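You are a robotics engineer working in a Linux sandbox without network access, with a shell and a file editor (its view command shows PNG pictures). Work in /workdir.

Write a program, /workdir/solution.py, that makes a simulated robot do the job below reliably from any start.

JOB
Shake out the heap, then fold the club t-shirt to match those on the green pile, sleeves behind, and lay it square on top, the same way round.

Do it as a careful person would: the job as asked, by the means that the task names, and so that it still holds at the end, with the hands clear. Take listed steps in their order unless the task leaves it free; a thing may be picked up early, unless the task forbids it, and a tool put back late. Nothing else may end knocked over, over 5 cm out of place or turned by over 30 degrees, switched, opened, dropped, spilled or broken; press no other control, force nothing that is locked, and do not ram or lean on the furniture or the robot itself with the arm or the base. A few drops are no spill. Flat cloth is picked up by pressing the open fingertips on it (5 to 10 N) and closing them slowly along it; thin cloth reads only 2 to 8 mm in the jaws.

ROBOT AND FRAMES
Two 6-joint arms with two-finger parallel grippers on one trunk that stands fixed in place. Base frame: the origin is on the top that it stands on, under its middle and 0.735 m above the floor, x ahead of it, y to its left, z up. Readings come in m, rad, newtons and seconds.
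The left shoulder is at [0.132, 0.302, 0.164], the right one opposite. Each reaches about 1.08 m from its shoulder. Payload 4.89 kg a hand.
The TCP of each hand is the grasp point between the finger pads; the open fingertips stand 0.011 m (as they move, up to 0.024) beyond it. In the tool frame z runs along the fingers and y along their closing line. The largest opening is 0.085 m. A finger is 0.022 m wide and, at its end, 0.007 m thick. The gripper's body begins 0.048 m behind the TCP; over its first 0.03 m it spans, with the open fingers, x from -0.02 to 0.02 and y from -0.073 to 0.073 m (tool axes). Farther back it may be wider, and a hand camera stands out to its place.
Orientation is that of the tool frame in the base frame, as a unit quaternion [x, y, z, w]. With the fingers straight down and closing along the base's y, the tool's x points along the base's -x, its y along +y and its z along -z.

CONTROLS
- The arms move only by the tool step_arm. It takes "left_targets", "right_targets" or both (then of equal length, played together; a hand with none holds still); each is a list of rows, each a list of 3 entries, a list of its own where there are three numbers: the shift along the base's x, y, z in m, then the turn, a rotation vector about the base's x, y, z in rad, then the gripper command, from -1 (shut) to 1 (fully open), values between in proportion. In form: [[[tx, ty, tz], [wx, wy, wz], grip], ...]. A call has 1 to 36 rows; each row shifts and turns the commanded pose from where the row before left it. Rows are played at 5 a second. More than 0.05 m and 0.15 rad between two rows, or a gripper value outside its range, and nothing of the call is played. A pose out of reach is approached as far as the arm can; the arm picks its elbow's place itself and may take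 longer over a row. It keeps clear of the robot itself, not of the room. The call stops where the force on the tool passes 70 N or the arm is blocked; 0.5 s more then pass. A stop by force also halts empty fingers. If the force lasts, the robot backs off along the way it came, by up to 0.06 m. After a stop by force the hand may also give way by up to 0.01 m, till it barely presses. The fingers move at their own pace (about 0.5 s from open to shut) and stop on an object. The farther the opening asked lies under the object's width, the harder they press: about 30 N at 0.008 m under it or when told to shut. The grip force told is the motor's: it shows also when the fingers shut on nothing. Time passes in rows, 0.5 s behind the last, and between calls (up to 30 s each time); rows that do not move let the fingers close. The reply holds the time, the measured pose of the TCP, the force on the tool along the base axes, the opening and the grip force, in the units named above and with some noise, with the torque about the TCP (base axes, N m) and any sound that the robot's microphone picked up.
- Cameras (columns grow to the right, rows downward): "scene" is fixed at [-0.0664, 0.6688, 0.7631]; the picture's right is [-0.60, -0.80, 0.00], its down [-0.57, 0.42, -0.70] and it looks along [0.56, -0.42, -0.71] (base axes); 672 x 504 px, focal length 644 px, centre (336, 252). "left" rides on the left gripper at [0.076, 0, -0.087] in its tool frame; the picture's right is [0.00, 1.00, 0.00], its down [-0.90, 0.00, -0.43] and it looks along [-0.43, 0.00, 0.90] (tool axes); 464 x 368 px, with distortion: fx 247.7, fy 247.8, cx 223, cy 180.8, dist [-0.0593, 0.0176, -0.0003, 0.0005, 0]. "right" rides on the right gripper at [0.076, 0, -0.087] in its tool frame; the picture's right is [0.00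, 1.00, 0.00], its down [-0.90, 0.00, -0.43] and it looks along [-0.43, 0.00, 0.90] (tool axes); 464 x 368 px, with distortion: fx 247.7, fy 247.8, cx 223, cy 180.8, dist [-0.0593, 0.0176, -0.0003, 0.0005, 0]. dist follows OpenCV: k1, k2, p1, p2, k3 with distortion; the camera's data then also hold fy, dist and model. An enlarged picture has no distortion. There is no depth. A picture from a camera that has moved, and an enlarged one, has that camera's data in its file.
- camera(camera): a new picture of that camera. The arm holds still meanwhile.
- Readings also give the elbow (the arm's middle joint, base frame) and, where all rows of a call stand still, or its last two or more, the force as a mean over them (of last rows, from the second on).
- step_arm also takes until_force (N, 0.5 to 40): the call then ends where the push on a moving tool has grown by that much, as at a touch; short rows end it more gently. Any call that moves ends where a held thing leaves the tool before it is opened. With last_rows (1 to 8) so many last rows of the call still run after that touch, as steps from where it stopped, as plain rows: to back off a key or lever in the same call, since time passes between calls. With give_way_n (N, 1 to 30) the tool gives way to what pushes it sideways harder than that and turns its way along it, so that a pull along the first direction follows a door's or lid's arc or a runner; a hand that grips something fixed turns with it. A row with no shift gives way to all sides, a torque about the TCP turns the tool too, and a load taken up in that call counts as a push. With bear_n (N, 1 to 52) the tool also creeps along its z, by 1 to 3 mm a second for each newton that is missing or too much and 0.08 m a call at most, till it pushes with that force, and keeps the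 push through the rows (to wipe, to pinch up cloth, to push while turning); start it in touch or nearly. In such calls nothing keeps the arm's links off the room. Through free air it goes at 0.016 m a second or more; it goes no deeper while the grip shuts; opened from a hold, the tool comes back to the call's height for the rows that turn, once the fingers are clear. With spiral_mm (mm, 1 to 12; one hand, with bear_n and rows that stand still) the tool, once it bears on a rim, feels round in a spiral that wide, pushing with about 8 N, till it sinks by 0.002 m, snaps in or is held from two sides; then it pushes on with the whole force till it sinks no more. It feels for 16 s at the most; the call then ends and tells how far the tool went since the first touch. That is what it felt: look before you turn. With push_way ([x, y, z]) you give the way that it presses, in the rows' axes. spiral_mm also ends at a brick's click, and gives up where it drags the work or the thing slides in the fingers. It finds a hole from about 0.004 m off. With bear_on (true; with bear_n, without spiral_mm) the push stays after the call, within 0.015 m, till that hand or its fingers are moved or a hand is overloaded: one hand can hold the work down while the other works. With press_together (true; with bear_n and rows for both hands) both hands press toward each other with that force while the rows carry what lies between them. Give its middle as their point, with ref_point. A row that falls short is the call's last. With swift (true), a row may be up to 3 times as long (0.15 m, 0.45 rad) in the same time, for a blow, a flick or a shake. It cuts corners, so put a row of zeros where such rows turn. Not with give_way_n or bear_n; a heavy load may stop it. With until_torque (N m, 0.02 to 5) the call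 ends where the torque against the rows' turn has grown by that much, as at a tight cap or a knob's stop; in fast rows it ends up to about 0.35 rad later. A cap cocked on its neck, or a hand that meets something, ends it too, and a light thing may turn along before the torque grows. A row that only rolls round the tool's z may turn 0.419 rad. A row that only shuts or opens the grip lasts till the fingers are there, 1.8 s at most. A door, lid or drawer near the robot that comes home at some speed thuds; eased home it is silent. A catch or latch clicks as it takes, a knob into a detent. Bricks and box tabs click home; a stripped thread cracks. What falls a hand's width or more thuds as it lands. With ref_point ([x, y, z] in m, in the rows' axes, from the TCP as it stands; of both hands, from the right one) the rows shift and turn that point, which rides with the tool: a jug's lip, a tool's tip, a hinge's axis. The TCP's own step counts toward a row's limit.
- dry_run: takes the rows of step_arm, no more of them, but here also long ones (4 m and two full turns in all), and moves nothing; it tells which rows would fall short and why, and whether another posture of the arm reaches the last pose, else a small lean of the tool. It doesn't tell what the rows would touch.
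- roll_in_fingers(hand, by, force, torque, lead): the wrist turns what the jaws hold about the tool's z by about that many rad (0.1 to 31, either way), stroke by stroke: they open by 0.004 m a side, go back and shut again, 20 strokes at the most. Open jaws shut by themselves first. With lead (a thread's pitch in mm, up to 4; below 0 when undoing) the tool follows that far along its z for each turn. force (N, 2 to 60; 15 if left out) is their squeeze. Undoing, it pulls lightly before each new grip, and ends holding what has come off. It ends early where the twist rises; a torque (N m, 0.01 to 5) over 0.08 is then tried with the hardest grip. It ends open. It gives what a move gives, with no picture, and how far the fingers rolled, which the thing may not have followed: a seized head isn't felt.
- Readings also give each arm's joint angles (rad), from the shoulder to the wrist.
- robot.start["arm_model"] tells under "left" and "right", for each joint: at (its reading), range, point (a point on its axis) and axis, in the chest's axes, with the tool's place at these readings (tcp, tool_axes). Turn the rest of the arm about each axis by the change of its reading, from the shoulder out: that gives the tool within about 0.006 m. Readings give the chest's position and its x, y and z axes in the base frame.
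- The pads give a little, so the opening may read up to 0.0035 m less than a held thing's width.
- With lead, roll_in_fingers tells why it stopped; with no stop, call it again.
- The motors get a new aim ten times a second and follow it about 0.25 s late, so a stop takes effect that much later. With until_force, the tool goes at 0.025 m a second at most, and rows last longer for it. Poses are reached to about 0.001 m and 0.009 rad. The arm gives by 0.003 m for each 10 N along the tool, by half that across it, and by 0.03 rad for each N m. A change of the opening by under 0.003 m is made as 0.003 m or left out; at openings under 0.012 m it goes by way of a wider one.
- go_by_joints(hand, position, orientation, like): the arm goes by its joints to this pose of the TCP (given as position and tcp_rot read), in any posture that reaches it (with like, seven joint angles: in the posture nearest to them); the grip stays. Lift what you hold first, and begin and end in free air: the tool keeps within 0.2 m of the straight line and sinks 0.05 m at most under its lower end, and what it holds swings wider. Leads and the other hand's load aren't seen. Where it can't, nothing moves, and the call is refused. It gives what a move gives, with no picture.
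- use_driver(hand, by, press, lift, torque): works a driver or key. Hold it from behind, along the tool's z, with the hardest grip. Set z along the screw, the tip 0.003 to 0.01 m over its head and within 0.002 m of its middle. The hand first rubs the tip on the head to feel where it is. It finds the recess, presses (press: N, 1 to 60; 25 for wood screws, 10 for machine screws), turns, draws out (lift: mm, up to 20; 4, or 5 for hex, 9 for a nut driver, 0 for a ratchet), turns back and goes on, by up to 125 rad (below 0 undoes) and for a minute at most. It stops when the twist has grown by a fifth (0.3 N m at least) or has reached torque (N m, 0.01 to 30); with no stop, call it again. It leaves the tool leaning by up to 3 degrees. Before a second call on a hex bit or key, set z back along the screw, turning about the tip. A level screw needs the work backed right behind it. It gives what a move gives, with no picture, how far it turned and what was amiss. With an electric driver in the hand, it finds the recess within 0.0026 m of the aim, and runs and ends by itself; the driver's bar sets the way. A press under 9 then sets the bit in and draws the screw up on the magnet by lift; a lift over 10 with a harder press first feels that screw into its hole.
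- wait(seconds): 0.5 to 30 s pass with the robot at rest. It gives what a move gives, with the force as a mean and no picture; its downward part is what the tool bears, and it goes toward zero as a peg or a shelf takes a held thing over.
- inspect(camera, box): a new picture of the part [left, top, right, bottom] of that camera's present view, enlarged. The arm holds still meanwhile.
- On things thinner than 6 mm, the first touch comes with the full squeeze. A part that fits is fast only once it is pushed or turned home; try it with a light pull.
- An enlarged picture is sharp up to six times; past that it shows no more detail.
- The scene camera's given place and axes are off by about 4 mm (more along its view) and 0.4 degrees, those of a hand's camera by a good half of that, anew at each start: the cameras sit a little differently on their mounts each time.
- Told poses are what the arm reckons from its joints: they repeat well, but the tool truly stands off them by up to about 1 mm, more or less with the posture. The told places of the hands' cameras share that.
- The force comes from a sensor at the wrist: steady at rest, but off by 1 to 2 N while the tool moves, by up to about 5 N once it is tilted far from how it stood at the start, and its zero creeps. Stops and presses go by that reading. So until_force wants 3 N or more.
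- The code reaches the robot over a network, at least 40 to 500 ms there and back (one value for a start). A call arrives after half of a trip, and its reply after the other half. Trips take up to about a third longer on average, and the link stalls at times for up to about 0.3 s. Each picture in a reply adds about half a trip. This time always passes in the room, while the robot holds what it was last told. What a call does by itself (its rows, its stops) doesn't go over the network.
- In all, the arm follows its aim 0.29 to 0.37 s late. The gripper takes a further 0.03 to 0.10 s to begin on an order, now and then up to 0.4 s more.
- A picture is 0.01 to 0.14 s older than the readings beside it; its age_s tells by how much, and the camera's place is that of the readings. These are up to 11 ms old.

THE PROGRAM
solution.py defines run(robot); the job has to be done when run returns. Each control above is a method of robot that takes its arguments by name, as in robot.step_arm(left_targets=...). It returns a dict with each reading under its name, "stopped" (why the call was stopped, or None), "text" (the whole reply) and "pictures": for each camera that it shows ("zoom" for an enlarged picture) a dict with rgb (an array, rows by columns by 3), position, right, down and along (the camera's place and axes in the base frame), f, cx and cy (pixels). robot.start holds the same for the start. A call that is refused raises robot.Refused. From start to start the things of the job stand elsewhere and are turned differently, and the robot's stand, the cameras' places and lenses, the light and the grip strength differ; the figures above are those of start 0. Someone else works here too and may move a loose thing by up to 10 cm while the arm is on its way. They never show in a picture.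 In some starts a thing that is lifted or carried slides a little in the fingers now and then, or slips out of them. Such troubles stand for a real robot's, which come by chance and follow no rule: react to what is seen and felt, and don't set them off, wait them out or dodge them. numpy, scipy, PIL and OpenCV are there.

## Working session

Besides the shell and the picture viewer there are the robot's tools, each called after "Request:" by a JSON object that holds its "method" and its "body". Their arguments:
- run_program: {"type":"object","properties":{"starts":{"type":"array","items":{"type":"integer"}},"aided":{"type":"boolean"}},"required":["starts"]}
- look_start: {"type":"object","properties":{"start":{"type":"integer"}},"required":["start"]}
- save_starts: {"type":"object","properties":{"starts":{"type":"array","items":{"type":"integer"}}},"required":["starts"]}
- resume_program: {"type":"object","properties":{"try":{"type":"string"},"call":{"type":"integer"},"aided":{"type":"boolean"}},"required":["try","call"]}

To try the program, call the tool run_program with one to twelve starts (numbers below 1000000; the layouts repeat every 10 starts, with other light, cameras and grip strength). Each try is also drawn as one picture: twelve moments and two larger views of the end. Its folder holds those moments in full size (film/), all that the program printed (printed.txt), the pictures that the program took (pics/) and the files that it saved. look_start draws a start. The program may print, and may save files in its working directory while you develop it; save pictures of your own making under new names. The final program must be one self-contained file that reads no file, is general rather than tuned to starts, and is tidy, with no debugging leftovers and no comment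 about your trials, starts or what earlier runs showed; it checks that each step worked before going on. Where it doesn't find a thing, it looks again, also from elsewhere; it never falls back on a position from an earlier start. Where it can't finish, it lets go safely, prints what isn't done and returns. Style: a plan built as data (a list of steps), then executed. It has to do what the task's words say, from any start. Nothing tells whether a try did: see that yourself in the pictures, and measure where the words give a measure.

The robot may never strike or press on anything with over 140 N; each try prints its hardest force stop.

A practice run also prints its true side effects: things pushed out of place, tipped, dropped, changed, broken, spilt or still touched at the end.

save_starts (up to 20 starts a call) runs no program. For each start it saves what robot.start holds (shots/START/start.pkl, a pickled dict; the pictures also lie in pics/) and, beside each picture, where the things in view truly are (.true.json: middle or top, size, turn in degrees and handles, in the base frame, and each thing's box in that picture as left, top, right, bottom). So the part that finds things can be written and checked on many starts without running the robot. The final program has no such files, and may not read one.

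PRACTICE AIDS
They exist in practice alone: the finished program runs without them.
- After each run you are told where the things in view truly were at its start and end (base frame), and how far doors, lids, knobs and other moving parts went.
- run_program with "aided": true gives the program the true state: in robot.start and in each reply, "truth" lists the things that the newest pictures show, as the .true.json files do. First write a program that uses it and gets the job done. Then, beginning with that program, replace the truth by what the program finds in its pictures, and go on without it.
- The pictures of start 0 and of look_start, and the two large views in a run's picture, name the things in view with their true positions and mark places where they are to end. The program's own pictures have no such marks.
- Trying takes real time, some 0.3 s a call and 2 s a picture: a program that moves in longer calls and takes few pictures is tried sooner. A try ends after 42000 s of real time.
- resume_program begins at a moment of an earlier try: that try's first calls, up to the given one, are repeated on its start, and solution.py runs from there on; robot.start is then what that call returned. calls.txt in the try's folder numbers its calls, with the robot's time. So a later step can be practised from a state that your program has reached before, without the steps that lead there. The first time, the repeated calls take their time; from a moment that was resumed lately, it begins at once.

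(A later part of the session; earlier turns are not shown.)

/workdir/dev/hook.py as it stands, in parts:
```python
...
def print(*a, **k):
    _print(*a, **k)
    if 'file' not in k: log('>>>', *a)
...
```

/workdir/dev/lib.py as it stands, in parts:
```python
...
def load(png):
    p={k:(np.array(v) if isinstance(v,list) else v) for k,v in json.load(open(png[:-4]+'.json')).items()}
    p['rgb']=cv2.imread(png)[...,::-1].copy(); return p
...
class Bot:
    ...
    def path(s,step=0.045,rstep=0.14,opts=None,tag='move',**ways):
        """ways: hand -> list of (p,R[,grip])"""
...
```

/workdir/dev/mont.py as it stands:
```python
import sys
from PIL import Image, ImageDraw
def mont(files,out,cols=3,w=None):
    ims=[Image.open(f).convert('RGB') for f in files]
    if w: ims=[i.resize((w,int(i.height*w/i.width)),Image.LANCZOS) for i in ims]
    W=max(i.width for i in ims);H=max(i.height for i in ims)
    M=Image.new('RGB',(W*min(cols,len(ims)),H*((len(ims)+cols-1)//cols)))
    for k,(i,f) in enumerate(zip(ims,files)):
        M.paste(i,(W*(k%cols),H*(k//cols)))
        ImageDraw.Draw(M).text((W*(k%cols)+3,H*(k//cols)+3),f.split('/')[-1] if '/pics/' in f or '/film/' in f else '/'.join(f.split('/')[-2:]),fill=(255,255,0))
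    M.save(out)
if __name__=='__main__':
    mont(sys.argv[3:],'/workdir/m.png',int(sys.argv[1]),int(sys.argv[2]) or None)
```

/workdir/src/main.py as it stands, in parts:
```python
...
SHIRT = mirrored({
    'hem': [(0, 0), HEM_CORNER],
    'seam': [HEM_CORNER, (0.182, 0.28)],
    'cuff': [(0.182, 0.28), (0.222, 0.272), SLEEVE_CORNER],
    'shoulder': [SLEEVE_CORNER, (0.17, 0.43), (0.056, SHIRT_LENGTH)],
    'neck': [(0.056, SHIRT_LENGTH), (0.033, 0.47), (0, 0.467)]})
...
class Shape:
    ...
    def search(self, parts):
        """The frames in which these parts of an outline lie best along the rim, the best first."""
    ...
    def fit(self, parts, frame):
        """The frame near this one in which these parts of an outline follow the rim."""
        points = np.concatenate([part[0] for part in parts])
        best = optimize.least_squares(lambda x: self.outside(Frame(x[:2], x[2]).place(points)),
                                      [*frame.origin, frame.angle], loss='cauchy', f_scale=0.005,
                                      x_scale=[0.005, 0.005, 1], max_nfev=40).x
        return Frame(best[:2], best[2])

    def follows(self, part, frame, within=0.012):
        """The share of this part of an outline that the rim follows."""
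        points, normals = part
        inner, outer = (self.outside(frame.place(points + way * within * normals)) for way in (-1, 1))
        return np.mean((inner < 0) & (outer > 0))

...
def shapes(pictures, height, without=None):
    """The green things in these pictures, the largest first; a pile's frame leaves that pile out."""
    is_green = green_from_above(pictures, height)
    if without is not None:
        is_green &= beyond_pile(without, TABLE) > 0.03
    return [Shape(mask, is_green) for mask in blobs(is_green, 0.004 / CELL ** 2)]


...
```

View /workdir/m.png

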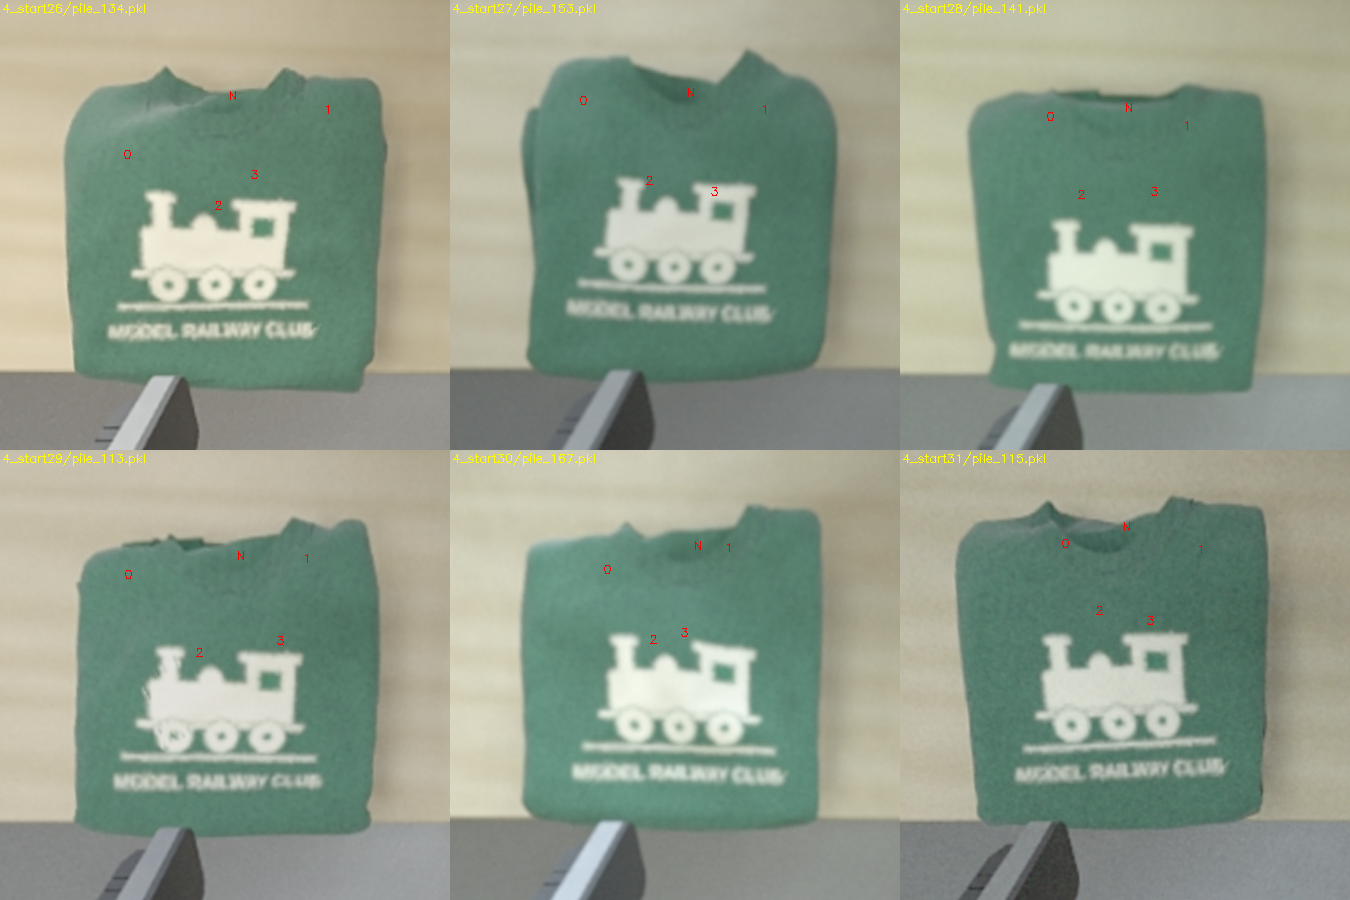

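```bash
cd /workdir; python3 dev/res.py 024 strip 6 260; cp m.png /tmp/a.png; python3 dev/res.py 024 half 6 260; cp m.png /tmp/b.png; python3 dev/res.py 024 park 6 260; cp m.png /tmp/c.png; python3 dev/mont.py 6 260 $(for s in 26 27 28 29 30 31; do ls runs/024_start$s/pics/*scene.png | tail -1; done); python3 -c "
from PIL import Image
I=[Image.open(f) for f in ('/tmp/a.png','/tmp/b.png','/tmp/c.png','m.png')]
M=Image.new('RGB',(1560,sum(i.height for i in I))); y=0
for i in I: M.paste(i,(0,y)); y+=i.height
M.save('m.png')"; for s in 26 27 28 29 30 31; do echo == $s;  awk '/= find_strip/{f=1} f&&/^\[c/{n++; if(n>=2&&n<=4) printf "%s ", $0}' runs/024_start$s/log.txt | grep -oE " o0[.0-9]+" | tr -d '\n'; echo; grep -E "= find_(strip|folded|set_aside)|T (set_aside|snap)" runs/024_start$s/log.txt | cut -c1-150; done
```

```text
== 26
 o0.0044 o0.0054 o0.0044 o0.0048 o0.0044 o0.0048
  = find_strip c91 (F([.256,-.158],99.8) .464) 
  = find_folded c100 (F([.211,.128],102.8) .227) 
    T set_aside [[.428,-.163,.005],[.43,-.112,.007],[.332,-.17,.005],[.336,-.111,.012]] [.428,-.159,.002] .28 .039
  = find_set_aside c106 (F([.321,-.151],-2.0) .227) 
  = find_set_aside c123 (F([.322,-.152],-2.2) .227) 
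== 27
 o0.006 o0.0069 o0.0048 o0.0064 o0.0048 o0.006
  = find_strip c110 (F([.251,-.152],99.8) .46) 
  = find_folded c119 (F([.2,.129],95.9) .226) 
    T set_aside [[.418,-.164,.009],[.435,-.123,.005],[.335,-.174,.004],[.337,-.104,.01]] [.435,-.152,.002] .28 .036
  = find_set_aside c125 (F([.319,-.15],0.0) .236) 
  = find_set_aside c142 (F([.319,-.15],0.0) .236) 
== 28
 o0.0065 o0.0067 o0.006 o0.0065 o0.006 o0.0047
  = find_strip c98 (F([.246,.161],-98.2) .456) 
  = find_folded c107 (F([.212,-.113],-95.9) .222) 
    T set_aside [[.429,-.193,.004],[.429,-.12,.005],[.341,-.192,.009],[.34,-.134,.004]] [.423,-.155,.002] .26 .039
  = find_set_aside c113 (F([.323,-.156],0.0) .224) 
  = find_set_aside c130 (F([.324,-.156],0.0) .226) 
== 29
 o0.0059 o0.0056 o0.0059 o0.0056 o0.0059 o0.0056
  = find_strip c70 (F([.248,-.159],98.7) .464) 
  = find_folded c79 (F([.206,.116],98.7) .231) 
    T set_aside [[.455,-.177,.007],[.44,-.113,.008],[.346,-.17,.01],[.346,-.111,.009]] [.442,-.133,.002] .28 .037
  = find_set_aside c85 (F([.331,-.148],5.3) .23) 
  = find_set_aside c102 (F([.33,-.148],5.3) .23) 
== 30
 o0.0073 o0.0065 o0.0073 o0.0065 o0.0073 o0.0065
  = find_strip c124 (F([.261,.149],-101.1) .468) 
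  = find_folded c133 (F([.203,-.127],-100.8) .239) 
    T set_aside [[.445,-.167,.003],[.438,-.121,.002],[.34,-.19,.009],[.329,-.131,.004]] [.427,-.141,.002] .28 .035
  = find_set_aside c139 (F([.323,-.149],0.0) .24) 
  = find_set_aside c156 (F([.322,-.149],0.8) .238) 
== 31
 o0.0048 o0.004 o0.0048 o0.004 o0.0048 o0.004
  = find_strip c72 (F([.238,.164],-96.7) .469) 
  = find_folded c81 (F([.206,-.118],-96.6) .231) 
    T set_aside [[.434,-.15,.005],[.415,-.124,.003],[.334,-.187,.009],[.34,-.136,.005]] [.425,-.149,.002] .27 .036
  = find_set_aside c87 (F([.319,-.155],-1.0) .231) 
  = find_set_aside c104 (F([.319,-.155],0.0) .232) 
```

View /workdir/m.png

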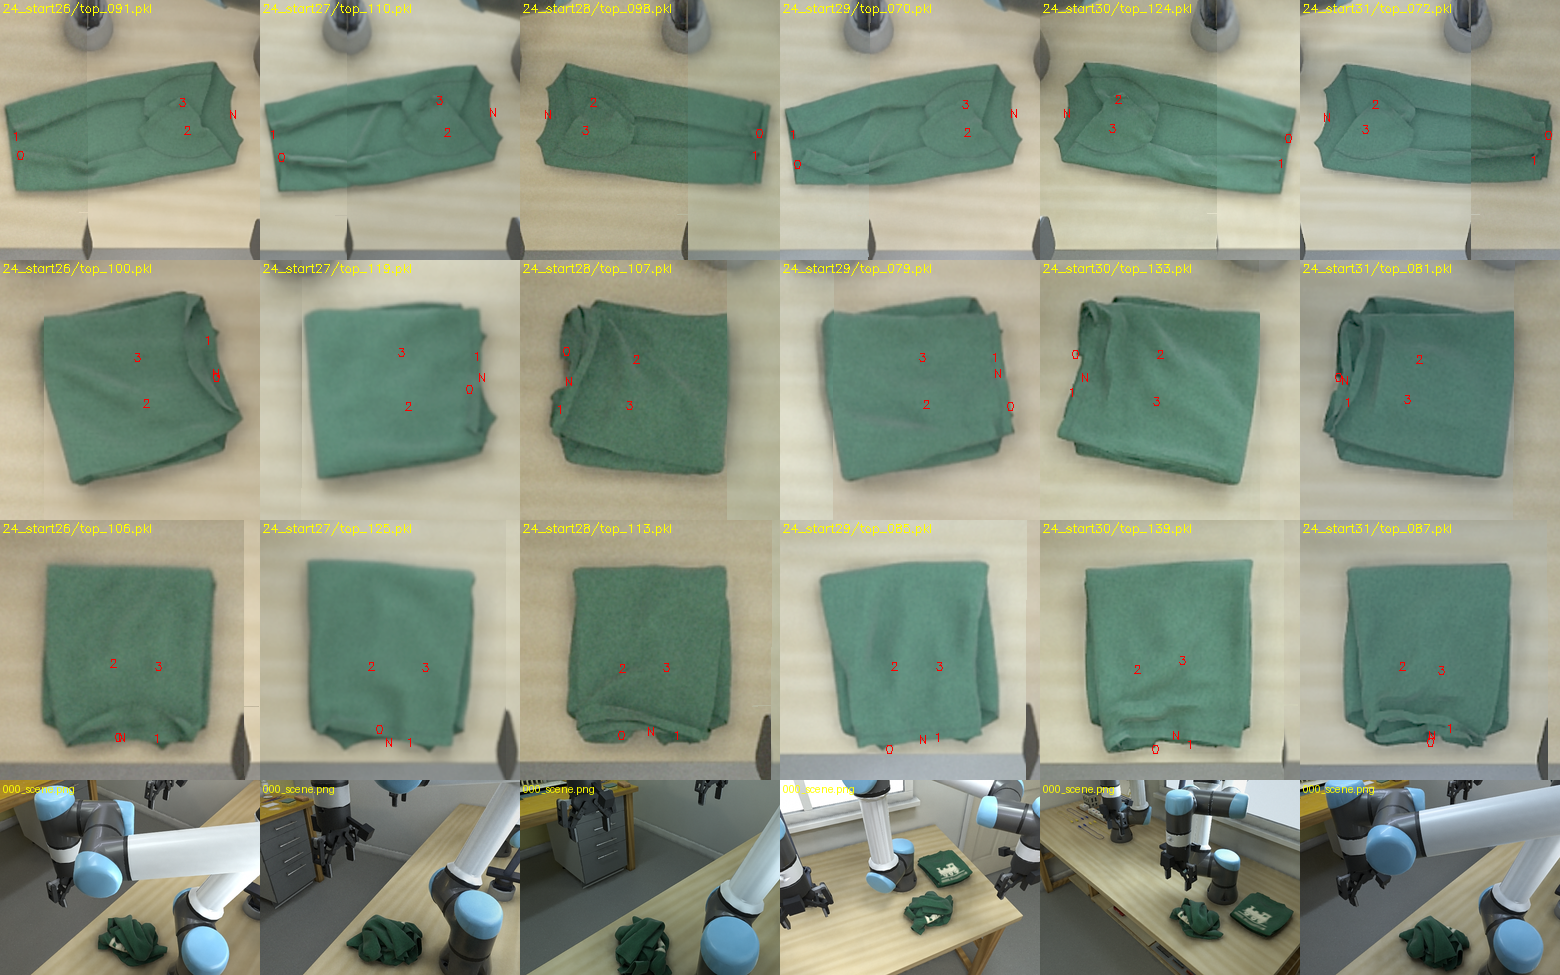

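```bash
cd /workdir; awk '/= find_stacked/{f=1} f' runs/024_start28/log.txt | grep -E "^\[c|find_pile |>>>" | grep -v "T find" | awk '/^\[c/{ if ($4+0>=7 && $0 ~ /,\.01[0-9]\]/) print; next} {print}' | cut -c1-150; for s in 26 27 29 30 31; do echo == $s; grep -E "= find_pile c" runs/024_start$s/log.txt | sed -n '2p;$p' | cut -c1-100; grep "P find_pile " runs/024_start$s/log.txt | sed -n '2p;$p'; done
```

```text
[c144 3863s 393.8] 30r  l:[.352,.585,.013][-87,0,-10] F[-.2,-.9,-.3] o0.0853
  = find_pile c147 S([.362,.696],0.048,w92) F([.363,.696],-0.8)
    P find_pile ('[.349,.697,.031]', 90.0) ('[.343,.7,.01]', 89.0)
[c150 3931s 409.3] 20r  l:[.216,.699,.015][15,19,5] F[1.9,.0,1.3] o0.0853
  = find_pile c153 S([.107,.661],0.047,w91) F([.107,.661],17.0)
    P find_pile ('[.096,.657,.031]', 108.0) ('[.086,.653,.01]', 106.0)
[c156 3976s 421.0] 9r  l:[.133,.677,.015][17,19,5] F[.8,.6,.8] o0.0853
  = find_pile c159 S([.023,.641],0.047,w91) F([.023,.641],20.1)
    P find_pile ('[.012,.636,.031]', 111.0) ('[.002,.634,.01]', 109.0)
  = find_pile c165 S([.022,.641],0.047,w90) F([.023,.641],19.9)
    P find_pile ('[.011,.636,.031]', 111.0) ('[.001,.634,.01]', 109.0)
  = find_pile c171 S([.021,.642],0.047,w91) F([.022,.641],19.9)
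    P find_pile ('[.01,.636,.031]', 111.0) ('[.0,.634,.01]', 109.0)
>>> Failed to slide the pile back: the pile did not follow the hand.
[c181 4165s 473.3] 25r  l:[.202,.704,.012][3,0,0] F[-1.0,-.8,-1.3] o0.0853
  = find_pile c184 S([.349,.697],0.048,w92) F([.349,.697],5.2)
    P find_pile ('[.336,.696,.031]', 96.0) ('[.327,.694,.01]', 94.0)
[c187 4222s 488.2] 20r  l:[.216,.699,.015][16,19,5] F[2.1,.2,1.9] o0.0853
  = find_pile c190 S([.107,.657],0.047,w91) F([.108,.657],18.0)
    P find_pile ('[.096,.653,.031]', 109.0) ('[.087,.65,.01]', 107.0)
[c193 4261s 499.9] 9r  l:[.132,.678,.015][17,19,6] F[1.5,-.3,-.1] o0.0853
  = find_pile c196 S([.023,.641],0.047,w91) F([.023,.641],20.2)
    P find_pile ('[.012,.636,.031]', 111.0) ('[.002,.634,.01]', 109.0)
  = find_pile c202 S([.022,.641],0.047,w91) F([.023,.641],20.2)
    P find_pile ('[.011,.636,.031]', 111.0) ('[.001,.634,.01]', 109.0)
  = find_pile c208 S([.02,.641],0.047,w91) F([.021,.641],20.3)
    P find_pile ('[.009,.636,.031]', 111.0) ('[.0,.634,.01]', 109.0)
>>> Failed to slide the pile back: the pile did not follow the hand.
>>> Not done: slide the pile back; take the hands clear
== 26
  = find_pile c108 S([.107,.661],0.046,w107) F([.108,.659],0.3)
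  = find_pile c154 S([.111,.654],0.052,w109) F([.109,.659],-0.0)
    P find_pile ('[.11,.658,.031]', 92.0) ('[.101,.653,.01]', 89.0)
    P find_pile ('[.104,.649,.031]', 93.0) ('[.093,.65,.01]', 92.0)
== 27
  = find_pile c127 S([.011,.673],0.045,w96) F([.01,.671],2.9)
  = find_pile c173 S([.009,.667],0.052,w99) F([.009,.667],3.7)
    P find_pile ('[.012,.671,.031]', 94.0) ('[.001,.664,.01]', 91.0)
    P find_pile ('[.009,.663,.031]', 95.0) ('[-.003,.663,.01]', 93.0)
== 29
  = find_pile c87 S([.076,.652],0.045,w100) F([.076,.652],2.8)
  = find_pile c133 S([.08,.649],0.049,w103) F([.077,.649],3.5)
    P find_pile ('[.077,.65,.031]', 93.0) ('[.067,.644,.01]', 91.0)
    P find_pile ('[.071,.643,.031]', 95.0) ('[.059,.643,.01]', 92.0)
== 30
  = find_pile c141 S([.056,.631],0.045,w100) F([.055,.631],1.0)
  = find_pile c185 S([.059,.63],0.049,w102) F([.056,.628],1.0)
    P find_pile ('[.057,.632,.031]', 92.0) ('[.049,.627,.01]', 89.0)
    P find_pile ('[.056,.628,.031]', 93.0) ('[.044,.627,.01]', 91.0)
== 31
  = find_pile c89 S([.003,.643],0.047,w98) F([.003,.643],18.0)
  = find_pile c134 S([.003,.638],0.052,w100) F([.005,.638],19.5)
    P find_pile ('[.007,.645,.031]', 109.0) ('[-.002,.632,.01]', 106.0)
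    P find_pile ('[.008,.64,.031]', 110.0) ('[-.003,.636,.01]', 108.0)
```

```bash
cd /workdir; python3 dev/res.py 024 flat 5 312; for s in 26 27 28 29 30 31; do echo == $s; grep -E "= (take_lowest|draw_taut|find_side|shake_out|lay_flat|find_face_up)|>>>" runs/024_start$s/log.txt | sed -e 's/^ *= //' -e 's/ c[0-9]*//' | cut -c1-70 | tr '\n' ';' | cut -c1-900; echo; done
```

```text
== 26
take_lowest .422 ;take_lowest .524 ;draw_taut .588 ;shake_out  ;find_side ([.236,.133] [-.094,.194] right) ;draw_taut .416 ;lay_flat  ;>>> Cannot turn it over and fold one side in yet: the shirt does not l;>>> Cannot lay the shirt flat yet: no side of the shirt lies open.;take_lowest .523 ;draw_taut .601 ;shake_out  ;find_side ([.297,-.223] [.411,.102] right) ;draw_taut .409 ;lay_flat  ;find_face_up (F([.225,-.158],98.2) -1 [.397,-.124] [.452,.243]) ;>>> The shirt lies folded on the pile.;

== 27
take_lowest .472 ;take_lowest .498 ;draw_taut .562 ;shake_out  ;find_side ([.296,.131] [-.054,.179] right) ;draw_taut .416 ;lay_flat  ;>>> Cannot turn it over and fold one side in yet: the shirt does not l;>>> Cannot lay the shirt flat yet: no side of the shirt lies open.;take_lowest .518 ;draw_taut .597 ;shake_out  ;find_side ([.273,-.198] [.406,.127] right) ;draw_taut .408 ;lay_flat  ;>>> Cannot turn it over and fold one side in yet: the shirt does not l;find_side ([.373,-.126] [.434,.221] right) ;draw_taut .408 ;lay_flat  ;find_face_up (F([.235,-.17],99.2) -1 [.409,-.133] [.451,.228]) ;>>> The shirt lies folded on the pile.;

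== 28
take_lowest .466 ;take_lowest .526 ;draw_taut .605 ;shake_out  ;find_side ([-.057,.192] [.249,.228] left) ;draw_taut .378 ;lay_flat  ;>>> Cannot turn it over and fold one side in yet: the shirt does not l;find_side ([.364,.121] [.446,-.202] left) ;draw_taut .395 ;lay_flat  ;>>> Cannot turn it over and fold one side in yet: the shirt does not l;find_side ([.383,.142] [.449,-.175] left) ;draw_taut .38 ;lay_flat  ;>>> Cannot turn it over and fold one side in yet: the shirt does not l;find_side ([.384,.126] [.439,-.215] left) ;draw_taut .39 ;lay_flat  ;find_face_up (F([.23,.19],-96.1) 1 [.403,.148] [.468,-.194]) ;>>> Failed to slide the pile back: the pile did not follow the hand.;>>> Failed to slide the pile back: the pile did not follow the hand.;>>> Not done: slide the pile back; take the handslear;

== 29
>>> Failed to shake out the heap: theloth slipped from the fingers.;take_lowest .311 ;take_lowest .519 ;draw_taut .571 ;shake_out  ;find_side ([.281,-.191] [.372,.098] right) ;draw_taut .414 ;lay_flat  ;find_face_up (F([.224,-.15],97.8) -1 [.392,-.116] [.448,.248]) ;>>> The shirt lies folded on the pile.;

== 30
take_lowest .469 ;take_lowest .491 ;draw_taut .532 ;take_lowest .514 ;draw_taut .583 ;shake_out  ;find_side ([.233,-.158] [.376,.111] right) ;draw_taut .364 ;>>> Failed to lay the shirt flat: the hands did not have a side of the;>>> Cannot lay the shirt flat yet: no side of the shirt lies open.;>>> Failed to shake out the heap: theloth slipped from the fingers.;take_lowest .458 ;take_lowest .526 ;draw_taut .594 ;shake_out  ;find_side ([-.073,.201] [.288,.251] left) ;draw_taut .418 ;lay_flat  ;>>> Cannot turn it over and fold one side in yet: the shirt does not l;find_side ([.379,.109] [.44,-.236] left) ;draw_taut .413 ;lay_flat  ;find_face_up (F([.239,.174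],-96.6) 1 [.415,.149] [.469,-.218]) ;>>> Not done: take the handslear;

== 31
take_lowest .463 ;take_lowest .535 ;draw_taut .603 ;shake_out  ;find_side ([-.061,.167] [.248,.232] left) ;draw_taut .378 ;lay_flat  ;>>> Cannot turn it over and fold one side in yet: the shirt does not l;find_side ([.347,.133] [.445,-.205] left) ;draw_taut .41 ;lay_flat  ;find_face_up (F([.224,.187],-94.3) 1 [.399,.159] [.471,-.194]) ;>>> The shirt lies folded on the pile.;
```

View /workdir/m.png

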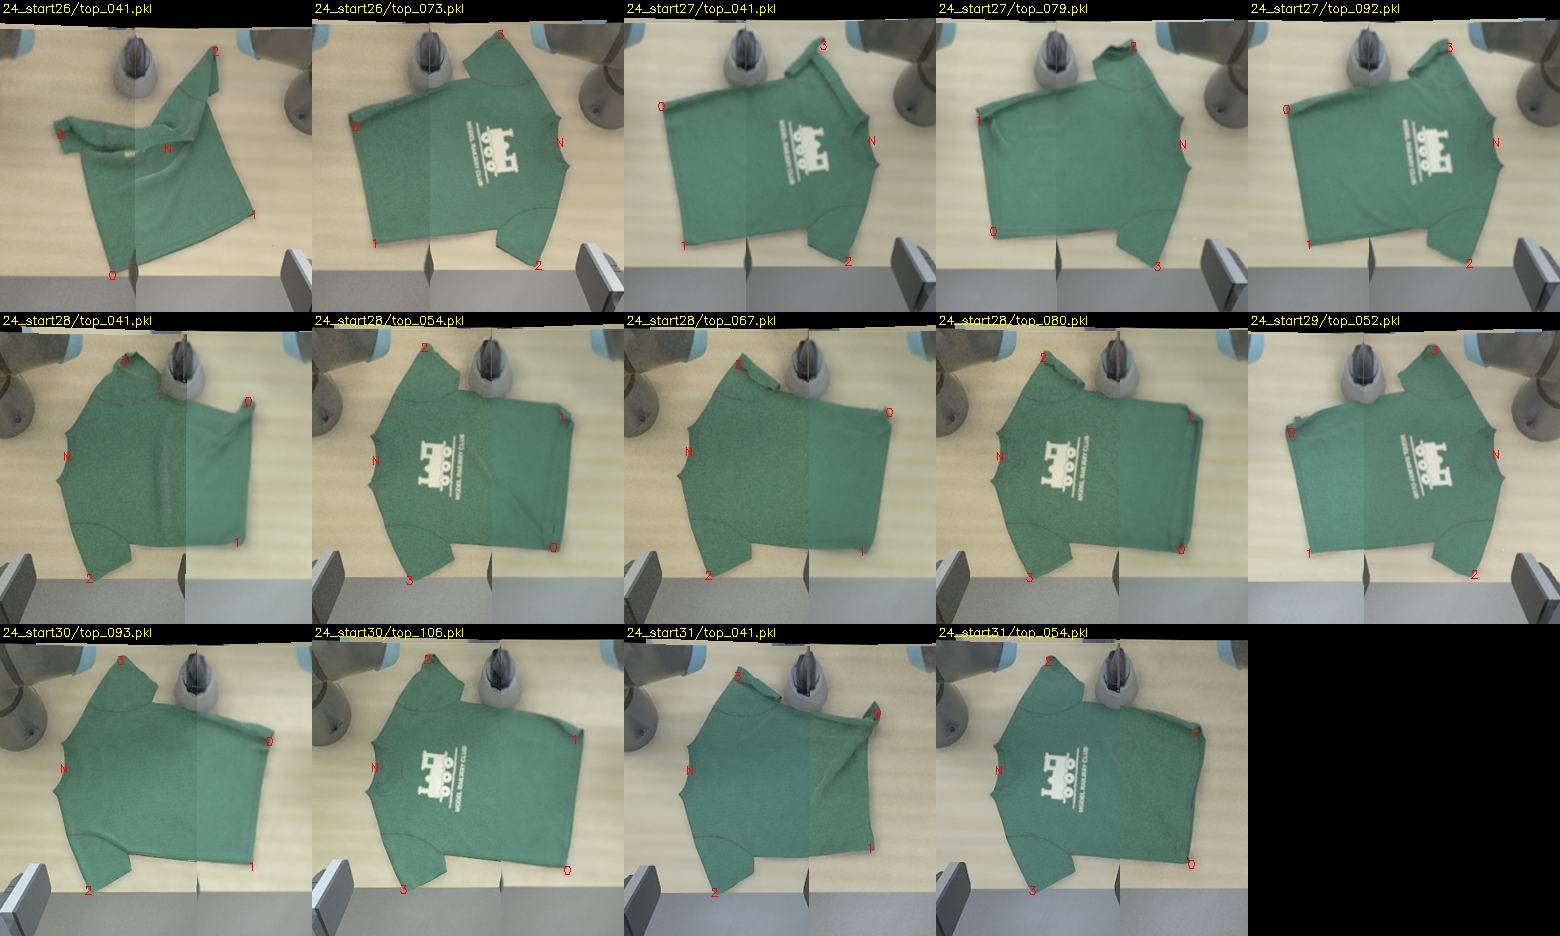

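```bash
cd /workdir; cat > dev/osl.py <<'EOF'
import sys,pickle,numpy as np; sys.path.insert(0,'/workdir/src'); import main as M
for f in sys.argv[1:]:
    P,T=pickle.load(open(f,'rb')); s=M.shapes(P,0.003)[0]; print(f,'area %.3f'%s.area)
    for side in (1,-1):
        parts=[M.SHIRT['cuff',side],M.SHIRT['shoulder',side],M.SHIRT['neck',1],M.SHIRT['neck',-1]]
        sh,fr=max((([s.follows(p,fr) for p in parts],fr) for fr in s.search(parts)),key=lambda i:sum(i[0]))
        allp=[p for (n,sg),p in M.SHIRT.items() if sg==side or n=='neck']; f2=s.fit(allp,fr)
        print('  ',side,np.round(sh,2),fr.origin.round(3),round(fr.angle),'| half',np.round([s.follows(p,f2,0.022) for p in allp],2),round(f2.angle))
EOF
python3 dev/osl.py runs/024_start27/top_041.pkl runs/024_start28/top_041.pkl runs/024_start28/top_054.pkl runs/024_start31/top_041.pkl runs/023_start20/top_041.pkl; grep -A6 "see_shirt c41" runs/024_start27/log.txt | cut -c1-160; python3 dev/crop.py 2 700 0.36 0.003 runs/024_start27/top_041.pkl runs/024_start28/top_054.pkl
```

```text
runs/024_start27/top_041.pkl area 0.167
   1 [0.6  0.98 0.9  0.8 ] [ 0.263 -0.17 ] 97 | half [0.97 1.   0.68 1.   1.   1.  ] 96
   -1 [0.68 1.   1.   1.  ] [ 0.239 -0.174] 100 | half [1.   0.98 0.92 1.   1.   1.  ] 100
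runs/024_start28/top_041.pkl area 0.158
   1 [0.96 1.   1.   1.  ] [0.253 0.192] -100 | half [0.   0.77 0.92 1.   1.   1.  ] -97
   -1 [0.92 1.   1.   1.  ] [0.262 0.191] -100 | half [0.   0.7  0.96 1.   1.   1.  ] -100
runs/024_start28/top_054.pkl area 0.169
   1 [1. 1. 1. 1.] [0.225 0.2  ] -94 | half [0.5  0.91 1.   1.   1.   1.  ] -94
   -1 [0.84 1.   1.   1.  ] [0.218 0.2  ] -92 | half [0.9  0.94 0.88 1.   1.   1.  ] -96
runs/024_start31/top_041.pkl area 0.157
   1 [0.92 1.   1.   1.  ] [0.244 0.186] -99 | half [0.2  0.6  0.96 1.   1.   1.  ] -97
   -1 [0.84 1.   1.   1.  ] [0.25  0.185] -96 | half [0.   0.72 0.88 1.   1.   1.  ] -95
runs/023_start20/top_041.pkl area 0.159
   1 [0.96 1.   1.   1.  ] [0.25  0.197] -97 | half [0.   0.91 0.92 1.   1.   1.  ] -92
   -1 [1. 1. 1. 1.] [0.254 0.199] -96 | half [0.   0.85 0.92 1.   1.   1.  ] -99
  = see_shirt c41 S([.209,.067],0.167,w94) 
    T see_shirt [[.089,-.192,.012],[.411,-.139,.012],[.447,.238,.008],[-.051,.181,.024]] [.169,.291,.002] .92 .034
  = open_sleeves c41 () 
    T open_sleeves [[.089,-.192,.012],[.411,-.139,.012],[.447,.238,.008],[-.051,.181,.024]] [.169,.291,.002] .92 .034
  !! find_face_up Setback the shirt does not lie flat
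>>> Cannot turn it over and fold one side in yet: the shirt does not lie flat.
  = see_shirt c43 S([.21,.067],0.167,w95) 
```

View /workdir/m.png

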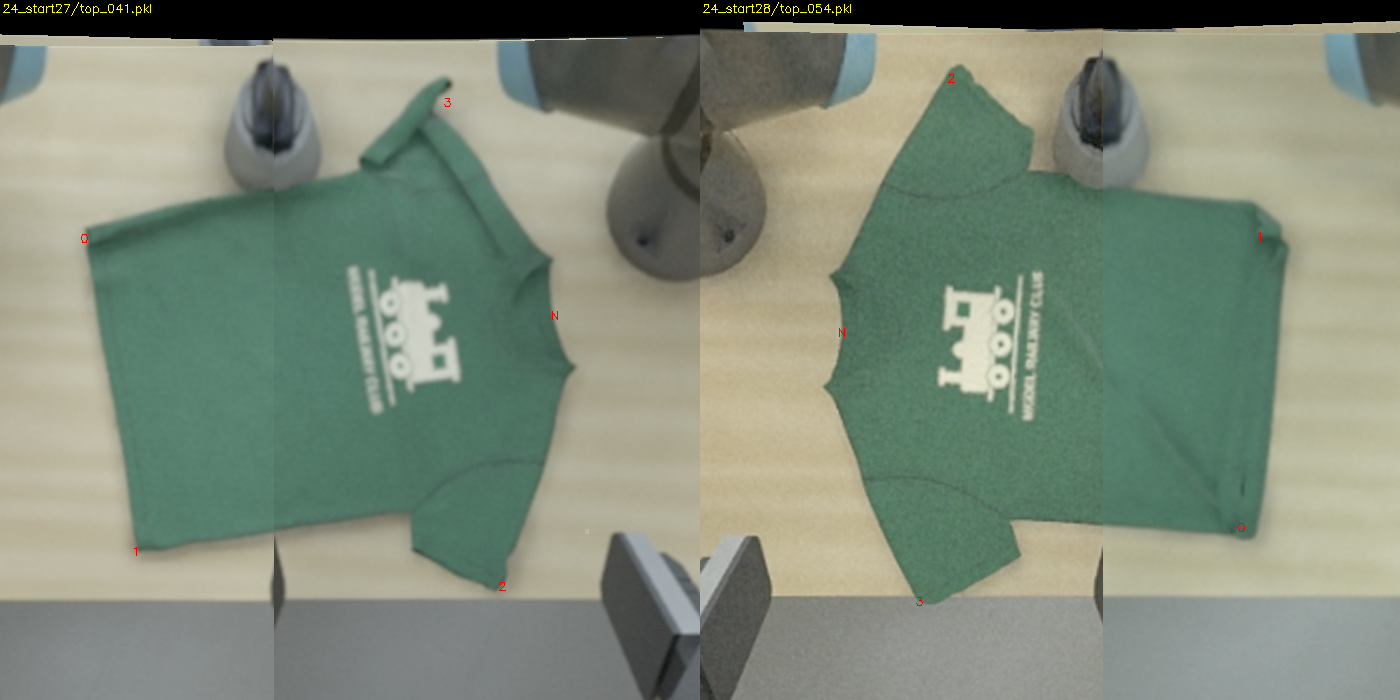

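```bash
cd /workdir; grep -B7 -A8 "Failed to shake" runs/024_start29/log.txt | cut -c1-200; echo; grep -B22 -A8 "Failed to shake" runs/024_start30/log.txt | grep -v " T " | cut -c1-200;  grep -B9 -A1 "Failed to lay" runs/024_start30/log.txt | cut -c1-200; python3 dev/res.py 024 diag 5 312
```

```text
    T find_tip [[.228,.505,.002],[.267,.432,.005],[.241,.381,.001],[.278,.557,.001]] [.367,.388,.009] .18 .088
[c10 19s 15.3] 20r  l:[.258,.565,.03][125,1,1] F[.7,.2,-.4] o0.0612
[c11 60s 18.6] 8r bear_n  l:[.258,.567,.023][124,1,1] F[3.6,3.6,7.7] o0.036
  = pinch c11  
    T pinch [[.228,.505,.002],[.267,.432,.005],[.241,.381,.001],[.273,.551,.001]] [.367,.388,.009] .17 .088
[c12 77s 20.0] 35r STOP row 4 (left hand): the held thing left the tool; the commanded p l:[.257,.566,.156][125,1,1] F[-.2,.4,-.4] o0.0 r:[.413,-.42,.385][0,35,0] F[.2,-.6,-.3] o0.0851
  !! shake_out Mishap the cloth slipped from the fingers
>>> Failed to shake out the heap: the cloth slipped from the fingers.
[c13 91s 21.7] 4r  l:[.257,.566,.156][125,1,1] F[.2,.2,-.2] o0.04 r:[.413,-.42,.385][0,34,0] F[.2,-.4,-.1] o0.0851
[c14 93s 23.6] 6r  r:[.413,-.17,.385][0,35,0] F[.0,-.4,-.4] o0.0851
[c15 97s 28.4] 21r  l:[.412,.169,.386][0,34,0] F[-1.8,2.9,-.6] o0.0851
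  = stand_back c15  
    T stand_back [[.228,.505,.001],[.267,.432,.005],[.241,.381,.001],[.276,.554,.001]] [.367,.388,.009] .18 .088
[c18 100s 30.7] 6r  l:[.413,.422,.385][0,35,0] F[-2.3,2.9,.2] o0.0851 r:[.414,-.42,.385][0,34,-1] F[-.3,-.4,.2] o0.0851
  = see_shirt c20 S([.282,.46],0.027,w0) 
    T see_shirt [[.228,.505,.001],[.267,.432,.005],[.241,.381,.001],[.276,.554,.001]] [.367,.388,.009] .18 .088

[c45 1565s 131.0] 4r  l:[.414,.42,.386][0,35,0] F[.1,.2,-.2] o0.0853 r:[.3,-.18,.299][22,0,0] F[.2,-.3,.1] o0.0853
[c46 1567s 133.1] 6r  r:[.413,-.17,.385][0,35,0] F[.2,.7,.1] o0.0853
[c47 1568s 135.2] 6r  l:[.414,.17,.385][0,35,-1] F[.5,.9,.0] o0.0853
  = stand_back c47  
  = see_shirt c49 S([.315,-.177],0.026,w0) 
  = open_sleeves c49 () 
  !! find_side Setback no side of the shirt lies open
>>> Cannot lay the shirt flat yet: no side of the shirt lies open.
  = see_shirt c51 S([.317,-.177],0.025,w0) 
  = find_tip c51 ([.214,-.182] [-.984,-.178]) 
[c52 1575s 140.0] 6r  l:[.412,.42,.386][0,34,0] F[.4,.2,.3] o0.0853
[c53 1583s 142.8] 10r  r:[.231,-.179,.03][11,0,0] F[.4,-.2,.6] o0.0608
[c54 1706s 151.7] 8r bear_n  r:[.232,-.178,.024][10,0,0] F[-.4,-1.3,5.5] o0.0016
  = pinch c54  
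[c55 1757s 158.2] 28r  l:[.335,-.044,.429][-70,-24,65] F[.9,.7,.3] o0.0853 r:[.401,-.221,.829][11,-51,-10] F[1.7,-.4,-1.3] o0.0
  !! shake_out Mishap the cloth slipped from the fingers
>>> Failed to shake out the heap: the cloth slipped from the fingers.
[c56 1758s 160.3] 4r  l:[.335,-.044,.429][-70,-24,65] F[1.3,.8,.1] o0.0853 r:[.401,-.221,.829][11,-51,-10] F[1.8,-.3,-1.4] o0.04
[c57 1761s 164.3] 16r  l:[.413,.17,.386][0,34,0] F[.4,.6,-.3] o0.0853
[c58 1764s 167.4] 11r  r:[.412,-.17,.386][0,35,0] F[.3,.5,.3] o0.0853
  = stand_back c58  
  = see_shirt c60 S([.315,-.175],0.026,w0) 
  = find_tip c60 ([.408,-.202] [.924,-.384]) 
[c38 1131s 103.0] 19r  l:[.375,.11,.03][-118,0,0] F[.2,.5,.3] o0.0447 r:[.233,-.158,.029][62,0,0] F[.4,-.1,.5] o0.0447
[c39 1298s 111.3] 8r bear_n  l:[.376,.11,.026][-118,0,0] F[-1.0,.8,6.0] o0.0036 r:[.233,-.157,.028][62,0,0] F[-1.4,-1.1,8.0] o0.0083
  = pinch c39  
    T pinch [[.258,.104,.006],[.239,-.17,.001],[.388,.127,.005],[-.104,.214,.002]] [.167,.259,.002] .61 .031
[c40 1358s 115.0] 14r  l:[.329,.153,.577][-90,0,10] F[.8,-.3,-.7] o0.0036 r:[.33,-.153,.579][90,0,-10] F[.3,.4,-.5] o0.0057
[c41 1394s 117.3] 11r until_force STOP row 8 (left hand): the force on the tool changed by as much as w l:[.329,.182,.577][-90,0,10] F[.9,-2.5,-.4] o0.0036 r:[.33,-.182,.579][90,0,-10] F[.0,2.2,-.3] o
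  = draw_taut c41 .364 
    T draw_taut [[.303,-.021,.303],[.34,-.182,.549],[.333,.198,.553],[.361,.016,.092]] [.306,.161,.308] .12 .581
  !! lay_flat Mishap the hands did not have a side of the shirt
>>> Failed to lay the shirt flat: the hands did not have a side of the shirt.
[c42 1419s 119.2] 4r  l:[.329,.182,.578][-90,0,10] F[.1,.2,-.4] o0.0403 r:[.33,-.182,.579][90,0,-10] F[.1,-.3,-.5] o0.0057
```

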